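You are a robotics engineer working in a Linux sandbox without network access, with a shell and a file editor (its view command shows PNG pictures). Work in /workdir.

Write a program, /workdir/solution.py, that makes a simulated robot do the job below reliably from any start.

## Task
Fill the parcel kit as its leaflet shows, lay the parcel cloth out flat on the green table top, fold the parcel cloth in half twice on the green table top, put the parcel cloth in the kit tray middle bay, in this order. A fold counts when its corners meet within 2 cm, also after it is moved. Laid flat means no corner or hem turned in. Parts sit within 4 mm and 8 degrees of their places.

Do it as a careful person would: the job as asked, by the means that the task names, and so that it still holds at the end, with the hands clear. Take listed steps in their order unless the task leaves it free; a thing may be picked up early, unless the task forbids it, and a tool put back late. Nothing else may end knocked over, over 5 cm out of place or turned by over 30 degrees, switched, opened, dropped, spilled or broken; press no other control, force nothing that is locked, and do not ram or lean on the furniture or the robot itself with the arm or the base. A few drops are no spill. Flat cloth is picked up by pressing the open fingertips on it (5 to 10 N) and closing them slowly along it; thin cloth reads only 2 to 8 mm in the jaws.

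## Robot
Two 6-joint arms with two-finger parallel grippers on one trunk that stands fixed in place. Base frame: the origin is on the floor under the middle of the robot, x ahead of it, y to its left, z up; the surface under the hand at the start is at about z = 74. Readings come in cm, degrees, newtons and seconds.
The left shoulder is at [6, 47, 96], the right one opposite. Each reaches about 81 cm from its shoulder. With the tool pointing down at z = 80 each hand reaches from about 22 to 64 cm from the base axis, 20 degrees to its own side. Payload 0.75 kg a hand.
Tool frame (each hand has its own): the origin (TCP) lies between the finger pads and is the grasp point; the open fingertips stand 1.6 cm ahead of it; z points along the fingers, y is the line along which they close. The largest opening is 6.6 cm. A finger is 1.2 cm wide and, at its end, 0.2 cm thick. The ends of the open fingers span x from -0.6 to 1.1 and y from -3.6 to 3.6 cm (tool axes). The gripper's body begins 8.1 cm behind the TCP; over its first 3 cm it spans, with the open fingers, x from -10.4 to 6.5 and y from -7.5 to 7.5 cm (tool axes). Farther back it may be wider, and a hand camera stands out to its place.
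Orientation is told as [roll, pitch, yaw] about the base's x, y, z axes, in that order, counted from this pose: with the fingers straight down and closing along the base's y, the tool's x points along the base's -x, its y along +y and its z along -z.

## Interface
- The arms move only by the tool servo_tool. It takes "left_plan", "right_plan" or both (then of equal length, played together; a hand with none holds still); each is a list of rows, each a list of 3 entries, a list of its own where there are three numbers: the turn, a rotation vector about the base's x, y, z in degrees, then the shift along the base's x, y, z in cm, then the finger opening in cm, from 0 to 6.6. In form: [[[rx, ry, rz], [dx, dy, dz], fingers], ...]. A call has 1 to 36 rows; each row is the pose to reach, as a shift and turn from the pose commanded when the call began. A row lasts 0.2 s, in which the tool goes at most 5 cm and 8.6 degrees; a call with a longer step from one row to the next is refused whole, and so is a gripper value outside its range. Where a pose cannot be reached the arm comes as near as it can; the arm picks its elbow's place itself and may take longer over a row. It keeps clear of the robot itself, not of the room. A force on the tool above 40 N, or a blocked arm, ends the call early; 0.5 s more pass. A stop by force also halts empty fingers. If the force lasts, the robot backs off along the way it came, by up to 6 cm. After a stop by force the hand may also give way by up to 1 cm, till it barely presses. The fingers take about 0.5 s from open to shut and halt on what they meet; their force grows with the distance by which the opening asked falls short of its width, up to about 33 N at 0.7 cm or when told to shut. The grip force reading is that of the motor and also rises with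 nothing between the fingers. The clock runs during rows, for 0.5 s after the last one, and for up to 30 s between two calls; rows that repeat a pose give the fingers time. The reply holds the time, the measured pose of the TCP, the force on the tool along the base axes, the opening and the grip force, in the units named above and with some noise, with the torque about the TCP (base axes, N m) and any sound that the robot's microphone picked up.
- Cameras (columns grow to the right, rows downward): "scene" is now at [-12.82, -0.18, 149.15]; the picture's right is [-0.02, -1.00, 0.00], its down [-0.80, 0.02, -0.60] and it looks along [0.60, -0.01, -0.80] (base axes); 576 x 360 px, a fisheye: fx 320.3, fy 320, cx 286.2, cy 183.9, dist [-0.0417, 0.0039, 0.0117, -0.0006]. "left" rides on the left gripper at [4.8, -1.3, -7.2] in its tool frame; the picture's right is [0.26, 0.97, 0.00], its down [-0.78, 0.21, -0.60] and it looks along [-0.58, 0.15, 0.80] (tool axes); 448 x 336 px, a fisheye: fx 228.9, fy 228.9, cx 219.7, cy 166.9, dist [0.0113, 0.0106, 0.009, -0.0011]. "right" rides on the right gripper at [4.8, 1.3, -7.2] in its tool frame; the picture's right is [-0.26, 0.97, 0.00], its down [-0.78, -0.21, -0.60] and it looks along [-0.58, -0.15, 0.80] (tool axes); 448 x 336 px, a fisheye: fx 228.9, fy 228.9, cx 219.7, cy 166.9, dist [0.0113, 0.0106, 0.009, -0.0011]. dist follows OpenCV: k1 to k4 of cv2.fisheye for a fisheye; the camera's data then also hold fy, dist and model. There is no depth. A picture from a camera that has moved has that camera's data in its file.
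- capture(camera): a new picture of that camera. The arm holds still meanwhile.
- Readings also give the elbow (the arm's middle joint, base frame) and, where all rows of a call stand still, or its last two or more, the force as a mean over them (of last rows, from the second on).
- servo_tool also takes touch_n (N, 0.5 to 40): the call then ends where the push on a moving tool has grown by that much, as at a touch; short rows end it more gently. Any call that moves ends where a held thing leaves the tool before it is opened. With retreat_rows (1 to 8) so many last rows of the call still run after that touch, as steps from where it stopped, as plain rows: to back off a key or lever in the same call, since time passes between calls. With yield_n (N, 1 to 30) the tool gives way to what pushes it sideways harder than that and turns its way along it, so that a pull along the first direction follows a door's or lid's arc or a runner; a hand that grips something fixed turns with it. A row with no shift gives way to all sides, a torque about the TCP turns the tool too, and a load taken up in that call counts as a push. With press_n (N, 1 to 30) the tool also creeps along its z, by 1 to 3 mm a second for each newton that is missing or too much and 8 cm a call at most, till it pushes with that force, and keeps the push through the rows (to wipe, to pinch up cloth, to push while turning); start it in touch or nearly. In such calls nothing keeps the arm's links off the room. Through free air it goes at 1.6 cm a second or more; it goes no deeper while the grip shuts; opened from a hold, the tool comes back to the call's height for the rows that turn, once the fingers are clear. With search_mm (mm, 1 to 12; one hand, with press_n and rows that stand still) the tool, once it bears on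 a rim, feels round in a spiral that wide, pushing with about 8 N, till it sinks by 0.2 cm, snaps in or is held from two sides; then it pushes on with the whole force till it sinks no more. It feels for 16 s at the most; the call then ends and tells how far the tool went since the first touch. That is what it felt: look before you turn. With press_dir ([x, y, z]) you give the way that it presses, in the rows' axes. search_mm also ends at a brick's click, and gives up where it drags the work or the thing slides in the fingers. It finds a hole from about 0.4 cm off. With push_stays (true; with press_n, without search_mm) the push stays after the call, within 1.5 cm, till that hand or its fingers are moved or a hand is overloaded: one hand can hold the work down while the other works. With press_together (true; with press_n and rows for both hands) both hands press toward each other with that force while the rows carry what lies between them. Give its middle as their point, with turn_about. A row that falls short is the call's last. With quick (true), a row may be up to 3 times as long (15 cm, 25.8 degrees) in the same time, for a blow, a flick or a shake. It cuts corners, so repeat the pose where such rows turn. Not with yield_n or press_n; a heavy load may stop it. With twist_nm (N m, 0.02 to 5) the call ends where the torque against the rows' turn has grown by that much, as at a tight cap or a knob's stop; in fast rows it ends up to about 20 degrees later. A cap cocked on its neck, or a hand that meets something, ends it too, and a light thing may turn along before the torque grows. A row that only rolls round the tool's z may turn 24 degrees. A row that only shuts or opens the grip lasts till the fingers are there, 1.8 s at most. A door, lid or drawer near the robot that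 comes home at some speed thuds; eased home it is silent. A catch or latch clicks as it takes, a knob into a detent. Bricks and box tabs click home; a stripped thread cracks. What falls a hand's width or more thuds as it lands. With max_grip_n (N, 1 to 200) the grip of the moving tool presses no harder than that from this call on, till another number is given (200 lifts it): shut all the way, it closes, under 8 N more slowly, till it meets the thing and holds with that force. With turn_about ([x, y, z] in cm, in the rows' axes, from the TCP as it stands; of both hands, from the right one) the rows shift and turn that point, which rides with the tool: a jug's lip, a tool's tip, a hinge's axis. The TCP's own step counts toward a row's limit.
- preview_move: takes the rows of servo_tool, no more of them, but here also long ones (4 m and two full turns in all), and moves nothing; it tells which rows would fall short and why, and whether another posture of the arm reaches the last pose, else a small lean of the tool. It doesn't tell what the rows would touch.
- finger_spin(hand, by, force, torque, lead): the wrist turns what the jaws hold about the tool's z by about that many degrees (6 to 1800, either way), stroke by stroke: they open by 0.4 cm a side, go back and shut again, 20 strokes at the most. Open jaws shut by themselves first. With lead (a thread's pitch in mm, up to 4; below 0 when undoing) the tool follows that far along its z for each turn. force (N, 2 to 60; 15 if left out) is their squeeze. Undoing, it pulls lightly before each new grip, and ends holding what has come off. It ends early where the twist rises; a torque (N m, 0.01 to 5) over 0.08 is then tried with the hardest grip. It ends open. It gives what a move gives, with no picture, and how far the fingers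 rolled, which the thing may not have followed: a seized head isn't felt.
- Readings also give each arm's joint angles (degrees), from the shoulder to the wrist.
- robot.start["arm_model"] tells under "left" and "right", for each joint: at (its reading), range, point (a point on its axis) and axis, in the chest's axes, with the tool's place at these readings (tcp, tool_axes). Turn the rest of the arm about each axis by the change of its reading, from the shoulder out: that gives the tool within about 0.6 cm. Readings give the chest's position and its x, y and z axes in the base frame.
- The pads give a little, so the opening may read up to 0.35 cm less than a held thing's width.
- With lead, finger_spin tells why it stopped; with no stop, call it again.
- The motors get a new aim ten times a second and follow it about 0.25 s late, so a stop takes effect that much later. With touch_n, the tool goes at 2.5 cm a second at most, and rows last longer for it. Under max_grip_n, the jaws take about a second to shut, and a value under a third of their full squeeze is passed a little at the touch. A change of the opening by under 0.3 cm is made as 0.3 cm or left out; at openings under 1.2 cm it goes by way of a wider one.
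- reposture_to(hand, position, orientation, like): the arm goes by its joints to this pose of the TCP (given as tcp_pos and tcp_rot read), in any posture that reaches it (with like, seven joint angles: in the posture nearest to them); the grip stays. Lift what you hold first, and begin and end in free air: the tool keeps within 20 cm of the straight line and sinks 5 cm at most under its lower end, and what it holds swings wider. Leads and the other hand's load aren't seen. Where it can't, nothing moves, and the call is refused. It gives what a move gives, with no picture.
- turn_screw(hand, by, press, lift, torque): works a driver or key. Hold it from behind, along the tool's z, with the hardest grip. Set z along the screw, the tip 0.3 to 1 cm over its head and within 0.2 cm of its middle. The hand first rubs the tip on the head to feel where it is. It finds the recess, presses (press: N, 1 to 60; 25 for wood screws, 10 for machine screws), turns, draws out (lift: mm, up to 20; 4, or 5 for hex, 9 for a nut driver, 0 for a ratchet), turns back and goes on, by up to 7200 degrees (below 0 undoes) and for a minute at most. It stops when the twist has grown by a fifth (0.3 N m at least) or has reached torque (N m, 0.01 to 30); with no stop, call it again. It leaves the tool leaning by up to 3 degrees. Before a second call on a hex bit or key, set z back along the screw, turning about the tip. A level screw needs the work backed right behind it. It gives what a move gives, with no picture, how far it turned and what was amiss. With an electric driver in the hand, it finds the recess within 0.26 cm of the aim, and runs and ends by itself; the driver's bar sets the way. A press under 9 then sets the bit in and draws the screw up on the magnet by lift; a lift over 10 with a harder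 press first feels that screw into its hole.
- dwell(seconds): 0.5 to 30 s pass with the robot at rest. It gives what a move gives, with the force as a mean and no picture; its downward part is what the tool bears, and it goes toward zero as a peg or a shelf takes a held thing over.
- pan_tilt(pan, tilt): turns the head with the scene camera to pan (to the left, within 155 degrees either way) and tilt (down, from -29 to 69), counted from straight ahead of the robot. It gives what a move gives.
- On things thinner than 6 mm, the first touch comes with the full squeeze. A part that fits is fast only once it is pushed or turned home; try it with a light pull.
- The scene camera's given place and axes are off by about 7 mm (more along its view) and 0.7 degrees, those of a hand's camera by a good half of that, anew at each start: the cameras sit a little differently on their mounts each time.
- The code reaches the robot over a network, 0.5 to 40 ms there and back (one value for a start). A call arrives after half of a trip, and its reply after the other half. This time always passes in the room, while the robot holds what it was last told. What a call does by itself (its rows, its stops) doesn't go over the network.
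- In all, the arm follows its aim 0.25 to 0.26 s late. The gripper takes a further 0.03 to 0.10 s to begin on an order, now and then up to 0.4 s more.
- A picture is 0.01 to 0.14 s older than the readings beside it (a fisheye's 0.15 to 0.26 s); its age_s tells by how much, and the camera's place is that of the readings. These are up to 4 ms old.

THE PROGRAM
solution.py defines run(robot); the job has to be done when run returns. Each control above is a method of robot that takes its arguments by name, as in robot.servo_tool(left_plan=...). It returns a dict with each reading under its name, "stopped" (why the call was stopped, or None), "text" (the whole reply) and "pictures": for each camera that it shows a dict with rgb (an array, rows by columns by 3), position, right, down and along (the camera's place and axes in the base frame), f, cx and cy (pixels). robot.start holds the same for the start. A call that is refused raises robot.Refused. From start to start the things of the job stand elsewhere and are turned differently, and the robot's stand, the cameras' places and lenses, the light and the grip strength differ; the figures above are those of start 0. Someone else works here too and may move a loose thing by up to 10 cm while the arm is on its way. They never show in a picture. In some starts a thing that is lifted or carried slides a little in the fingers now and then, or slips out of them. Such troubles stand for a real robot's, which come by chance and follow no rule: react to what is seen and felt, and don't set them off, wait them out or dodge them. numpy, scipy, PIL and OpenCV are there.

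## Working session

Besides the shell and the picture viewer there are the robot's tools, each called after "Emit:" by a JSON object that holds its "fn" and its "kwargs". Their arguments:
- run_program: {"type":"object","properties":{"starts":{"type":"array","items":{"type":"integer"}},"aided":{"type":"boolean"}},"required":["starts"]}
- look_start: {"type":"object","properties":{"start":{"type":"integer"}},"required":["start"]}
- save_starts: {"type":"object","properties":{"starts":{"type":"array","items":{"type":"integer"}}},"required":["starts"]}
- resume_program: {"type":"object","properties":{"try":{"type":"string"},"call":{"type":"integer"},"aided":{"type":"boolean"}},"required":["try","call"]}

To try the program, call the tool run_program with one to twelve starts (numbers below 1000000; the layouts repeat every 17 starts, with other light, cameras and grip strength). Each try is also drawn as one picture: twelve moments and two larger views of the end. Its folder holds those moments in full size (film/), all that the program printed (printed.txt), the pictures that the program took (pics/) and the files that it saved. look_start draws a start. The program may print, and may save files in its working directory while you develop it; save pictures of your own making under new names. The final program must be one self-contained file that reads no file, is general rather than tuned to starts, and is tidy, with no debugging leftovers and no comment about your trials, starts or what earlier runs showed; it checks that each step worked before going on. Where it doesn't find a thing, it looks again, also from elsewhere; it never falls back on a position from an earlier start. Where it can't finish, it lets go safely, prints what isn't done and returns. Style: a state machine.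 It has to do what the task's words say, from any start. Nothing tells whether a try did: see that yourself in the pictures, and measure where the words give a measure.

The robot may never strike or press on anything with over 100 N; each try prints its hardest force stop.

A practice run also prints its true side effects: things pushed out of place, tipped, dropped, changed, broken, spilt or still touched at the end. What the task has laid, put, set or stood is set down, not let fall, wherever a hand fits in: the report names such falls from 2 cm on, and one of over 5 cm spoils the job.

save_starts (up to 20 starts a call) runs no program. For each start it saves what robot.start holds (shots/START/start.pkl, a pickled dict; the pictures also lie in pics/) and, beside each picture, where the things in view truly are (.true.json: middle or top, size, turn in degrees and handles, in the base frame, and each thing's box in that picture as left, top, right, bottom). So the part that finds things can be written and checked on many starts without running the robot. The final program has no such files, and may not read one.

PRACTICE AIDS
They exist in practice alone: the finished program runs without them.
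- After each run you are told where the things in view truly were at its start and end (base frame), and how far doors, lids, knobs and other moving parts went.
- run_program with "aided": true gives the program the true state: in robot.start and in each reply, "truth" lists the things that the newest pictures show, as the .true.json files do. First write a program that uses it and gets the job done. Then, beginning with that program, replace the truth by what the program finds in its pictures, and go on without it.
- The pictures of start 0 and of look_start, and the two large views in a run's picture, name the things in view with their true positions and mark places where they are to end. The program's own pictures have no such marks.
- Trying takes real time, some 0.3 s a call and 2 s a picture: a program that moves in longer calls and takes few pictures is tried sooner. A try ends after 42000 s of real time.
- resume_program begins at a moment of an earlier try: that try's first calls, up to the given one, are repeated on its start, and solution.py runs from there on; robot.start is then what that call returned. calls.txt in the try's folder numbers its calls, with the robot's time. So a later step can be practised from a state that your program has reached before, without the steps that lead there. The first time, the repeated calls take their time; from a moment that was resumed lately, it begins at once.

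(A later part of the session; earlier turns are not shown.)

```bash
cd /workdir && cat src/b_vision.py
```

```text
# ---------------------------------------------------------------- pictures

# Each material runs from a lit to a shaded end in (log R/G, log G/B, log G), all taken
# relative to the table top in the same picture; the last number is its spread in colour.
MATERIALS = {
    "table": ((0.00, 0.00, 0.15), (0.04, -0.01, -0.9), 0.050),
    "black": ((0.37, -0.21, -0.5), (0.35, -0.17, -1.9), 0.055),
    "robot": ((0.36, -0.13, -0.6), (0.33, -0.05, -2.2), 0.055),
    "pink": ((0.63, -0.26, 0.35), (0.72, -0.27, -0.6), 0.045),
    "cavity": ((0.75, -0.28, -0.6), (0.95, -0.28, -1.5), 0.060),
    "wood": ((0.61, 0.17, 0.25), (0.72, 0.30, -0.9), 0.045),
    "thread": ((0.50, 0.12, 0.45), (0.50, 0.15, -0.5), 0.045),
    "amber": ((0.62, 0.50, 0.25), (0.70, 1.15, -0.4), 0.085),
    "cap": ((-0.20, 0.16, 0.25), (-0.42, 0.30, -0.5), 0.070),
    "white": ((0.35, -0.14, 0.90), (0.35, -0.12, -0.2), 0.030),
    "tinted": ((0.34, -0.05, 0.45), (0.28, 0.08, -0.35), 0.032),
    "cloth": ((0.41, -0.10, 0.70), (0.42, -0.05, -0.6), 0.030),
    "wax": ((0.85, -0.20, 0.05), (1.50, -0.03, -0.9), 0.085),
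    "handle": ((0.62, -0.05, -0.5), (0.78, 0.12, -1.4), 0.075),
}
STAND = (np.array([-30.0, -59.0, 0.0]), np.array([17.9, 59.0, 83.7]))


class View:
    """A picture, the pose of its camera, and which pixels the robot itself hides."""

    def __init__(self, picture, frame, reference=None):
        self.lens = tuple(picture[k] for k in ("f", "fy", "cx", "cy", "dist"))
        self.frame = frame
        self.rgb = np.asarray(picture["rgb"], np.uint8)
        self.hidden = np.zeros(self.rgb.shape[:2], np.uint8)
        self.arm = self.q = None
        self.floor = 0.0
        logs = self.logs().reshape(-1, 3)[::5]
        green = logs[(logs[:, 0] < -0.14) & (logs[:, 1] > 0.05) & (logs[:, 2] > 3.8)]
        if len(green) < 0.02 * len(logs) and reference is not None:
            self.reference = reference
        else:
            green = green[norm(green[:, :2] - np.median(green[:, :2], 0)) < 0.08]
            self.reference = np.median(green, 0)
        self.maps = None

    def logs(self):
        L = np.log(cv2.GaussianBlur(self.rgb.astype(np.float32), (0, 0), 0.7) + 4)
        return np.dstack([L[..., 0] - L[..., 1], L[..., 1] - L[..., 2], L[..., 1]])

    def share(self, *materials):
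        """For each pixel, the chance that it shows one of these materials."""
        if self.maps is None:
            colour = self.logs() - self.reference.astype(np.float32)
            noise = 0.015 * np.exp(-np.minimum(colour[..., 2], 0))
            odds = {}
            for name, (lit, shaded, spread) in MATERIALS.items():
                scale = np.float32([1 / spread, 1 / spread, 1 / 0.16])
                way = np.float32(np.subtract(shaded, lit)) * scale
                miss = (colour - np.float32(lit)) * scale
                miss -= np.clip(miss @ way / (way @ way), 0, 1)[..., None] * way
                widen = 1 + (noise / spread) ** 2
                square = (miss[..., 0] ** 2 + miss[..., 1] ** 2) / widen + miss[..., 2] ** 2
                odds[name] = (1 + square / 6) ** -4.5
            total = sum(odds.values()) + 0.004
            self.maps = {name: np.uint8(255 * value / total) for name, value in odds.items()}
        return sum(self.maps[name].astype(np.float32) for name in materials) / 255

    @property
    def eye(self):
        return pos(self.frame)

    def pixel(self, points):
        local = (np.asarray(points) - self.eye) @ self.frame[:3, :3]
        f, fy, cx, cy, k = self.lens
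        radius = norm(local[..., :2]) + 1e-9
        angle = np.minimum(np.arctan2(radius, local[..., 2]), 1.6)
        a2 = angle * angle
        bent = angle * (1 + a2 * (k[0] + a2 * (k[1] + a2 * (k[2] + a2 * k[3])))) / radius
        return np.stack([cx + f * bent * local[..., 0], cy + fy * bent * local[..., 1]], -1)

    def hide(self, points, grow=0):
        """Marks the convex body with these corners as hidden."""
        a, b = np.triu_indices(len(points), 1)
        share = np.linspace(0, 1, 5)[:, None, None]
        pixels = self.pixel((points[a] * share + points[b] * (1 - share)).reshape(-1, 3))
        hull = cv2.convexHull(np.int32(pixels.round()))
        cv2.fillConvexPoly(self.hidden, hull, 1)
        if grow:
            cv2.polylines(self.hidden, [hull], True, 1, 2 * grow)

    def hide_fingers(self, T, opening):
        for finger in finger_points(opening, (TIP, -5, -7)):
            self.hide(apply(T, finger), 4)
        dark = cv2.morphologyEx(np.uint8(self.share("black", "robot") > 0.3), cv2.MORPH_OPEN, np.ones((3, 3)))
        self.hidden &= cv2.dilate(cv2.morphologyEx(dark, cv2.MORPH_CLOSE, np.ones((9, 9))), np.ones((7, 7)))

    def hide_balls(self, centres, radii):
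        for (u, v), size in zip(self.pixel(centres), self.lens[0] * radii / norm(centres - self.eye)):
            cv2.circle(self.hidden, (int(u), int(v)), int(size) + 2, 1, -1)

    def sees(self, points):
        u = self.pixel(points)
        height, width = self.hidden.shape
        inside = (u > 2).all(-1) & (u < (width - 3, height - 3)).all(-1)
        inside &= norm(u - self.lens[2:4]) < 1.08 * self.lens[0]
        rays = points - self.eye
        drop = np.clip((STAND[1][2] - self.eye[2]) / np.minimum(rays[..., 2], -1e-6), 0, 1)
        behind_stand = (drop < 1) & (self.eye[0] + drop * rays[..., 0] < STAND[1][0])
        inside &= points[..., 2] > self.floor
        return inside & ~behind_stand & (sample(self.hidden, u, cv2.INTER_NEAREST) == 0)


def sample(image, pixels, how=cv2.INTER_LINEAR):
    flat = np.float32(pixels).reshape(-1, 2)
    count = len(flat)
    flat = np.vstack([flat, np.zeros((1024 - count % 1024, 2), np.float32)]).reshape(-1, 1024, 2)
    values = cv2.remap(image, flat, None, how, borderMode=cv2.BORDER_REPLICATE)
    return values.reshape((-1,) + image.shape[2:])[:count].reshape(np.shape(pixels)[:-1] + image.shape[2:])


class Chart:
    """A grid over a level patch, rows along x and columns along y."""

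    def __init__(self, low, high, step):
        self.low, self.step = np.array(low[:2], float), step
        axes = [np.arange(a, b, step) for a, b in zip(low[:2], high[:2])]
        self.xy = mesh(*axes).reshape(len(axes[0]), len(axes[1]), 2)

    def draw(self, view, image, z):
        """The image as it lies at height z, and where the view sees it."""
        points = on_table(self.xy, z - TABLE)
        return sample(image, view.pixel(points)), view.sees(points)

    def place(self, cells):
        return self.low + self.step * np.asarray(cells, float)

    def cell(self, xy):
        return (np.asarray(xy)[..., :2] - self.low) / self.step


# ---------------------------------------------------------------- shapes

def box_distance(points, half):
    beyond = np.abs(points) - half
    return norm(np.maximum(beyond, 0)) + np.minimum(beyond.max(-1), 0)


def line_edge(a, b, outward, step=0.45):
    a, b = np.array([*a, 0.0]), np.array([*b, 0.0])
    count = max(2, int(norm(b - a) / step))
    points = a + (np.arange(count)[:, None] + 0.5) / count * (b - a)
    return np.hstack([points, np.tile(np.r_[unit(b - a), outward, 0], (count, 1))])


def box_edges(x, half_x, half_y, sense=1, trim=0.15):
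    return ([line_edge((x - half_x + trim, s * half_y), (x + half_x - trim, s * half_y), (0, s * sense))
             for s in (1, -1)]
            + [line_edge((x + s * half_x, trim - half_y), (x + s * half_x, half_y - trim), (s * sense, 0))
               for s in (1, -1)])


def ring(count):
    return turn(2, (np.arange(count) + 0.5) * 360 / count)[..., 0]


class Slab:
    """A thing known by its level top, in which its origin lies; x is its long axis."""

    def evidence(self, view, chart, z):
        values, seen = chart.draw(view, view.share(*self.materials), z)
        return np.float32((2 * values - 1) * seen)

    def search(self, views, low, high, z, yaws, count=3):
        """The likeliest level poses whose origin lies between low and high."""
        step = 0.35
        margin = round((norm(self.half[:2]) + 1.5) / step) * step
        chart = Chart(np.array(low[:2]) - margin, np.array(high[:2]) + margin + step, step)
        evidence = sum(self.evidence(view, chart, z) for view in views) / len(views)
        cells = Chart((-margin, -margin), (margin + step / 2,) * 2, step).xy
        found = []
        for yaw in yaws:
            pattern = np.float32(self.pattern(cells @ turn(2, yaw)[:2, :2]))
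            scores = cv2.matchTemplate(evidence, pattern, cv2.TM_CCORR) / np.abs(pattern).sum()
            for _ in range(count):
                _, score, _, (j, i) = cv2.minMaxLoc(scores)
                found.append((score, chart.place((i, j)) + margin, yaw))
                cv2.circle(scores, (j, i), 8, -1, -1)
        best = []
        for score, xy, yaw in sorted(found, key=lambda entry: -entry[0]):
            if all(norm(xy - b[1]) > 2.5 or abs(wrap(yaw - b[2], 180)) > 12 for b in best):
                best.append((score, xy, yaw))
        return [pose([*xy, z], turn(2, yaw)) for _, xy, yaw in best[:count]]

    def edges(self, T, eye):
        return apply(T, self.lines[:, :3]), self.lines[:, 3:6] @ T[:3, :3].T, self.lines[:, 6:] @ T[:3, :3].T

    def distance(self, points):
        return box_distance(points + self.half[2] * Z, self.half)

    def beside(self, T, spots):
        """How far these spots lie outside its outline."""
        return box_distance(apply(inv(T), on_table(spots))[..., :2], self.half[:2])


class Block(Slab):
    """A foam block; holes are (x, half width, whether square)."""

    half = np.array([12.4, 2.6, 2.0])
    top = TABLE + 4
    width, squeeze, give = 5.2, 7, 2.2
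    skin = mesh(np.linspace(-12.4, 12.4, 13), (-2.6, 2.6), (-4.0, 0.0))

    def __init__(self, name, materials, holes):
        self.name, self.materials, self.holes = name, materials, holes
        lines = box_edges(0, *self.half[:2])
        for x, size, square in holes:
            if square:
                lines += box_edges(x, size, size, -1, 0.0)
            else:
                radial = ring(int(15 * size))
                lines.append(np.hstack([x * X + size * radial, np.cross(Z, radial), -radial]))
        self.lines = np.vstack(lines)

    def squashed(self, width):
        """The block as it looks between fingers that read this width."""
        block, share = copy.copy(self), min(1.0, (width + 0.12) / self.width)
        block.lines, block.skin = self.lines * np.tile((1, share, 1), 3), self.skin * (1, share, 1)
        return block

    def pattern(self, xy):
        beyond = (np.abs(xy) - self.half[:2]).max(-1)
        weights = np.where(beyond < 0, 1.0, np.where(beyond < 1.2, -1.0, 0.0))
        for x, size, _ in self.holes:
            weights[norm(xy - (x, 0)) < size] = -1.0
        return weights

    def evidence(self, view, chart, z):
        if "black" not in self.materials:
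            return super().evidence(view, chart, z)
        brightness = view.logs()[..., 2] - view.reference[2]
        top = view.share(*self.materials) * np.clip((brightness + 1.25) / 0.3, 0.3, 1)
        values, seen = chart.draw(view, np.float32(top), z)
        return np.float32((2 * values - 1) * seen)

    def respond(self, view, T, profile, width):
        """How much each place along each profile looks like the rim of the top face."""
        inner = apply(T, self.lines[:, :3] - 0.35 * self.lines[:, 6:])
        seen = view.sees(inner)
        own = sample(view.share(*self.materials), view.pixel(inner))
        colours = np.log(sample(view.rgb, view.pixel(inner)) + 8.0)
        if (seen & (own > 0.3)).sum() < 10:
            return np.zeros(profile(0).shape[:2])
        top = np.median(colours[seen & (own > 0.3)], 0)
        miss = np.log((profile(-3) + profile(-4) + profile(-5)) / 3 + 8) - top
        shade = miss.mean(-1)
        alike = np.exp(-0.5 * ((shade / 0.2) ** 2 + (norm(miss - shade[..., None]) / 0.09) ** 2))
        step = norm(profile(-1) + profile(-2) - profile(1) - profile(2)) / 2 / np.exp(top).mean()
        return alike * np.sqrt(step / 0.12) * 0.8


class Tray(Slab):
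    name = "kit tray"
    materials = ("wood",)
    half = np.array([12.9, 15.6, 1.5])
    top = TABLE + 3
    SIDE_BAY = 12.57
    MIDDLE_BAY = (12.5, 9.45)
    FLOOR = -2.6

    def __init__(self):
        self.lines = np.vstack(box_edges(0, 12.75, 15.45, 1, 0.6)
                               + [line_edge((-12, s * 9.7), (12, s * 9.7), (0, s)) for s in (1, -1)])

    def distance(self, points):
        bay = box_distance(points - (50 + self.FLOOR) * Z, (*self.MIDDLE_BAY, 50))
        return np.maximum(super().distance(points), -bay)

    def pattern(self, xy):
        beyond = (np.abs(xy) - self.half[:2]).max(-1)
        return np.where(beyond < -2, 0.1, np.where(beyond < 0, 1.0, np.where(beyond < 1.5, -1.0, 0.0)))

    def respond(self, view, T, profile, width):
        """How much each place along each profile looks like the bright top of a thin wall."""
        gap = np.clip(np.round(0.55 * width), 3, 9).astype(int)
        middle = (profile(-1) + profile(0) + profile(1)) / 3
        a, b = (middle[..., :2].sum(-1) - profile(s * gap)[..., :2].sum(-1) for s in (1, -1))
        woody = (middle[..., 0] > 1.08 * middle[..., 1]) & (middle[..., 1] > 1.12 * middle[..., 2])
        return woody * np.sqrt(np.maximum(0.8 * np.minimum(a, b) + 0.1 * (a + b), 0) / 12)


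class Leaflet:
    """A board that leans back on a flat foot; its origin is the middle of its lower edge."""
    name = "leaflet"
    WIDTH, DEPTH, TOP = 42.0, 19.3, np.array([9.0, 0.0, 26.5])

    def distance(self, points):
        up = unit(self.TOP)
        board = np.stack([points @ np.cross(Y, up) - 0.7, points[..., 1], points @ up - norm(self.TOP) / 2], -1)
        foot = points - (self.DEPTH / 2 + 0.2) * X
        return np.minimum(box_distance(board, (0.8, self.WIDTH / 2, norm(self.TOP) / 2)),
                          box_distance(foot, (self.DEPTH / 2, self.WIDTH / 2, 0.8)))

    def outline(self, grow):
        up, across = unit(self.TOP), np.linspace(-0.48, 0.48, 20)[:, None] * self.WIDTH * Y
        sides = [np.linspace(0.05, 0.95, 14)[:, None] * self.TOP + s * (self.WIDTH / 2 + grow) * Y for s in (1, -1)]
        return np.vstack([across - grow * up, across + self.TOP + grow * up] + sides)

    def search(self, view):
        paper = view.share("white", "cloth")

        def best(spots, yaws):
            poses = pose(on_table(np.repeat(spots, len(yaws), 0)), turn(2, np.tile(yaws, len(spots))))
            inner, outer = (sample(paper, view.pixel(apply(poses, self.outline(g)))) for g in (-0.7, 0.9))
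            scores = (inner - outer).mean(1)
            return scores.max(), poses[scores.argmax()]

        _, T = best(mesh(np.arange(40, 70), np.arange(-30, 55)), np.arange(-12, 13, 6))
        return best(around(pos(T), 2, 0.25), heading(T[:, 0]) + np.arange(-5, 6))


class Heap:
    """The cloth as a soft obstacle, from its mask on a chart."""
    name = "parcel cloth"

    def __init__(self, chart, mask):
        outside, inside = (cv2.distanceTransform(np.uint8(m), cv2.DIST_L2, 5) for m in (~mask, mask))
        self.chart, self.gaps = chart, np.float32(chart.step * (outside - inside))

    def distance(self, points):
        gaps = sample(self.gaps, self.chart.cell(points)[..., ::-1])
        above = points[..., 2] - TABLE - np.clip(-1.2 * gaps, 0, 5.5)
        return np.where(gaps > 0, np.hypot(gaps, above), above) + 0.5


class Part:
    """A slim part along z, its origin in its foot, made of convex pieces.

    A piece is (materials, [(z, radius), ...]); grip is the height at which it is held.
    """

    squeeze, give = 14, 0.6

    def __init__(self, name, pieces, grip, sides=24, reversible=False):
        self.name, self.pieces, self.grip, self.sides, self.reversible = name, pieces, grip, sides, reversible
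        self.profile = np.array([level for _, levels in pieces for level in levels])
        self.length, self.radius = self.profile.max(0)
        self.materials = tuple({m for materials, _ in pieces for m in materials})
        self.width = 2 * np.interp(grip, *self.profile.T)
        corners = ring(sides) / np.cos(np.pi / sides) ** (sides == 4)
        self.hulls = [np.vstack([r * corners + z * Z for z, r in levels]) for _, levels in pieces]
        self.skin = np.vstack([self.radius * ring(6) + z * Z for z in np.linspace(0, self.length, 5)])

    def distance(self, points):
        radial = np.abs(points[..., :2]).max(-1) if self.sides == 4 else norm(points[..., :2])
        return box_distance(np.stack([radial, points[..., 2] - self.length / 2], -1), (self.radius, self.length / 2))

    def edges(self, T, eye):
        """Points on the outline seen from eye, with the directions along and across it."""
        ray = unit(apply(T, self.length / 2 * Z) - eye)
        across = unit(np.cross(ray, X if abs(ray[0]) < 0.8 else Y))
        axes = np.array([across, np.cross(ray, across), ray]).T

        def flat(points):
            local = (points - eye) @ axes
            return local[:, :2] / np.maximum(local[:, 2:], 0.5)

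        corners = [apply(T, hull) for hull in self.hulls]
        corners = [c[cv2.convexHull(np.float32(1000 * flat(c)), returnPoints=False).ravel()] for c in corners]
        points, along, outward = [], [], []
        for own in corners:
            sides = np.roll(own, -1, 0) - own
            counts = np.maximum(norm(sides) / 0.3, 1).astype(int)
            index = np.repeat(np.arange(len(own)), counts)
            share = (np.arange(len(index)) - (np.cumsum(counts) - counts)[index] + 0.5) / counts[index]
            p = own[index] + share[:, None] * sides[index]
            n = unit(np.cross(sides[index], p - eye))
            n *= np.sign(((p - own.mean(0)) * n).sum(1))[:, None]
            free = np.ones(len(p), bool)
            for other in corners:
                if other is not own:
                    polygon = flat(other)
                    side = np.roll(polygon, -1, 0) - polygon
                    offset = flat(p + 0.1 * n)[:, None] - polygon
                    cross = side[:, 0] * offset[..., 1] - side[:, 1] * offset[..., 0]
                    free &= (cross > 0).any(1) & (cross < 0).any(1)
            points.append(p[free])
            along.append(unit(sides[index])[free])
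            outward.append(n[free])
        return np.vstack(points), np.vstack(along), np.vstack(outward)

    def respond(self, view, T, profile, width):
        """How much each place along each profile looks like this part's outline."""
        own = view.share(*self.materials)
        inside = (profile(-3, own) + profile(-5, own) + profile(-7, own)) / 3
        outside = (profile(3, own) + profile(5, own) + profile(7, own)) / 3
        near, far = profile(-1) + profile(-2), profile(1) + profile(2)
        step = norm(near - far) / ((near + far).mean(-1) / 2 + 30)
        return np.sqrt(np.clip(inside + 0.05, 0, 0.7) * (1 - 0.8 * outside) * step / 0.03)

    def score(self, view, feet, axes):
        """For many placements: colour evidence for the part (about -1 to 1), and how much of it is in view."""
        rays = unit(feet + axes * self.length / 2 - view.eye)
        side = unit(np.cross(axes, rays) + 1e-4 * X)
        up = np.cross(rays, side)
        slant = np.abs((axes * rays).sum(-1))[:, None]
        rim = np.maximum(0.35, 2.2 * norm(feet - view.eye)[:, None] / view.lens[0])
        inner, outer = [], []
        for (materials, levels), z in itertools.product(self.pieces, np.linspace(0.04, 0.96, 9) * self.length):
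            if levels[0][0] <= z < levels[-1][0]:
                r = np.interp(z, *np.array(levels).T)
                middle = feet + z * axes
                inner += [(materials, middle + s * r * side) for s in (-0.55, 0, 0.55)]
                outer += [middle + s * (self.radius + rim) * side for s in (-1, 1)]
        for z, s in ((0, -1), (self.length, 1)):
            outer += [feet + z * axes + s * (self.radius * slant + rim) * up + k * self.radius * side
                      for k in (-0.6, -0.2, 0.2, 0.6)]
        own = view.share(*self.materials)
        points = np.array([p for _, p in inner])
        pixels, seen = view.pixel(points), view.sees(points)
        inside = sample(own, pixels)
        if len(self.pieces) > 1:
            for materials, _ in self.pieces:
                rows = [m == materials for m, _ in inner]
                inside[rows] = (inside[rows] + sample(view.share(*materials), pixels[rows])) / 2
        outer = np.array(outer)
        seen_outside = view.sees(outer)
        outside = (sample(own, view.pixel(outer)) * seen_outside).sum(0) / np.maximum(seen_outside.sum(0), 1)
        value = (inside * seen).sum(0) / np.maximum(seen.sum(0), 1) - outside
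        return value, np.minimum(seen.mean(0), seen_outside.mean(0)) ** 2

    def lying(self, xy, yaw):
        R = turn(2, yaw) @ turn(1, 90)
        return pose(on_table(xy, self.profile[0, 1]) - self.length / 2 * R[..., 2], R)

    def rate(self, views, poses):
        values, weights = np.array([self.score(view, pos(poses), poses[:, :3, 2]) for view in views]).swapaxes(0, 1)
        return (values * weights).sum(0) / (weights.sum(0) + 0.15)

    def search(self, views, spots, lying, count=4):
        """The likeliest (score, pose) on the table at these spots, standing or lying."""
        height = self.radius if lying else 0.55 * self.length
        middles = on_table(spots, height)
        votes = [(sample(view.share(*self.materials), view.pixel(middles)) - 0.3) * view.sees(middles)
                 for view in views]
        spots = spots[np.sum(votes, 0) > 0]
        if not len(spots):
            return []
        if lying:
            spots = spots[::1 + len(spots) // 700]
            yaws = np.arange(0, 180 if self.reversible else 360, 10)
            poses = self.lying(np.repeat(spots, len(yaws), 0), np.tile(yaws, len(spots)))
        else:
            poses = pose(on_table(spots))
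        scores = self.rate(views, poses)
        middles = pos(poses) + self.length / 2 * poses[:, :3, 2]
        best = []
        while len(best) < count and scores.max() > 0.15:
            k = scores.argmax()
            best.append((scores[k], poses[k]))
            scores[norm(middles - middles[k]) < (1.8 if lying else 2.5)] = 0
        return best


class Fit:
    """A shape's pose, refined on its edges in some views.

    slack is the doubt about the first pose: degrees about, then cm along, the axes of frame.
    """

    def __init__(self, views, shape, T, slack, reaches=(5, 3, 2), frame=None, trust=4.0):
        frame = pose(pos(T)) if frame is None else frame
        basis = np.kron(np.eye(2), frame[:3, :3])
        basis[3:, :3] = np.radians(np.cross(frame[:3, :3].T, pos(T) - pos(frame))).T
        basis *= slack
        x = np.zeros(6)
        self.T = T
        for reach in reaches:
            found = [self.measure(view, shape, reach) for view in views]
            rows, misses, strong = (np.concatenate(column) for column in zip(*found))
            J, misses = rows[strong] @ basis, misses[strong]
            step = np.zeros(6)
            for scale in np.geomspace(reach, max(0.35, reach / 6), 5):
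                weights = trust / (1 + ((misses - J @ step) / scale) ** 2) / max(1, scale) ** 2
                step = np.linalg.solve(J.T * weights @ J + np.eye(6), J.T @ (weights * misses) - x)
            x += step
            twist = basis @ x
            self.T = pose(pos(T) + twist[3:], rot(twist[:3]) @ T[:3, :3])
        good = np.abs(misses - J @ step) < 0.9
        self.count = int(good.sum())
        self.quality = self.count / (len(strong) + 10)
        self.information = rows[strong][good].T @ rows[strong][good]

    def measure(self, view, shape, reach):
        """For each edge point in view: its motion across the edge for a twist, its miss, and if it was found."""
        points, along, outward = shape.edges(self.T, view.eye)
        u = view.pixel(points)
        slopes = np.stack([(view.pixel(points + 0.01 * axis) - u) / 0.01 for axis in (X, Y, Z)], -1)
        tangent = unit(np.einsum("nij,nj->ni", slopes, along))
        normal = tangent[:, ::-1] * (1, -1)
        width = np.einsum("ni,nij,nj->n", normal, slopes, outward)
        normal *= np.sign(width)[:, None]
        steps = np.arange(-2 * reach - 10, 2 * reach + 11)
        zoom = np.maximum(1, view.lens[0] / norm(points - view.eye) / 15)
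        normal, tangent = normal * zoom[:, None], tangent * zoom[:, None]
        grid = u[:, None] + 0.5 * steps[:, None] * normal[:, None]
        columns, lines, cache = np.arange(10, len(steps) - 10), np.arange(len(u))[:, None], {}

        def profile(shift, image=None):
            """Values along each normal, moved outward by shift half pixels."""
            key = image is None
            if key not in cache:
                source = view.rgb.astype(np.float32) if key else image
                cache[key] = sum(sample(source, grid + s * tangent[:, None]) for s in (-1, 0, 1)) / 3
            return cache[key][lines, columns + np.reshape(shift, (-1, 1))]

        response = shape.respond(view, self.T, profile, np.abs(width) / zoom)
        best = np.clip((response * np.exp(-0.1 * (steps[columns] / reach) ** 2)).argmax(1), 1, len(columns) - 2)
        a, b, c = (response[lines[:, 0], best + k] for k in (-1, 0, 1))
        misses = 0.5 * (steps[columns][best] + np.clip(0.5 * (a - c) / np.minimum(a - 2 * b + c, -1e-6), -1, 1))
        across = np.einsum("ni,nij->nj", normal, slopes) / zoom[:, None] ** 2
        rows = np.hstack([np.radians(np.cross(points - pos(self.T), across)), across])
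        seen = view.sees(points)
        return rows[seen], misses[seen], ((b > 1) & (b >= a) & (b >= c))[seen]


TRAY = Tray()
BLACK = Block("black foam block", ("black", "robot"),
              [(-9.0, 1.82, False), (-3.0, 1.72, False), (3.0, 1.72, False), (9.0, 1.82, False)])
PINK = Block("pink foam block", ("pink",),
             [(-9.3, 1.12, False), (-4.65, 0.92, True), (0, 1.32, False), (4.65, 0.92, True), (9.3, 1.12, False)])
REEL = Part("thread reel", [(("thread",), [(0, 1.68), (6.2, 1.68)])], 5.5, reversible=True)
BOTTLE = Part("gum bottle", [(("amber", "cloth"), [(0, 1.6), (5.4, 1.6), (6.3, 1.05)]),
                             (("cap",), [(6.3, 1.05), (7.9, 1.05)])], 5.2)
CANDLE = Part("candle", [(("white", "tinted"), [(0, 1.0), (8.0, 1.0)])], 6.7)
WAX = Part("wax stick", [(("wax",), [(0, 0.8), (9.0, 0.8)])], 7.5, sides=4, reversible=True)
SEAL = Part("parcel seal", [(("amber",), [(0, 1.2), (0.45, 1.2), (1.0, 0.55)]), (("amber",), [(1.0, 0.5), (1.7, 0.5)]),
                            (("handle",), [(1.7, 0.55), (5.4, 1.2), (7.3, 1.15), (8.4, 0.45)])], 6.6)
LEAFLET = Leaflet()
```

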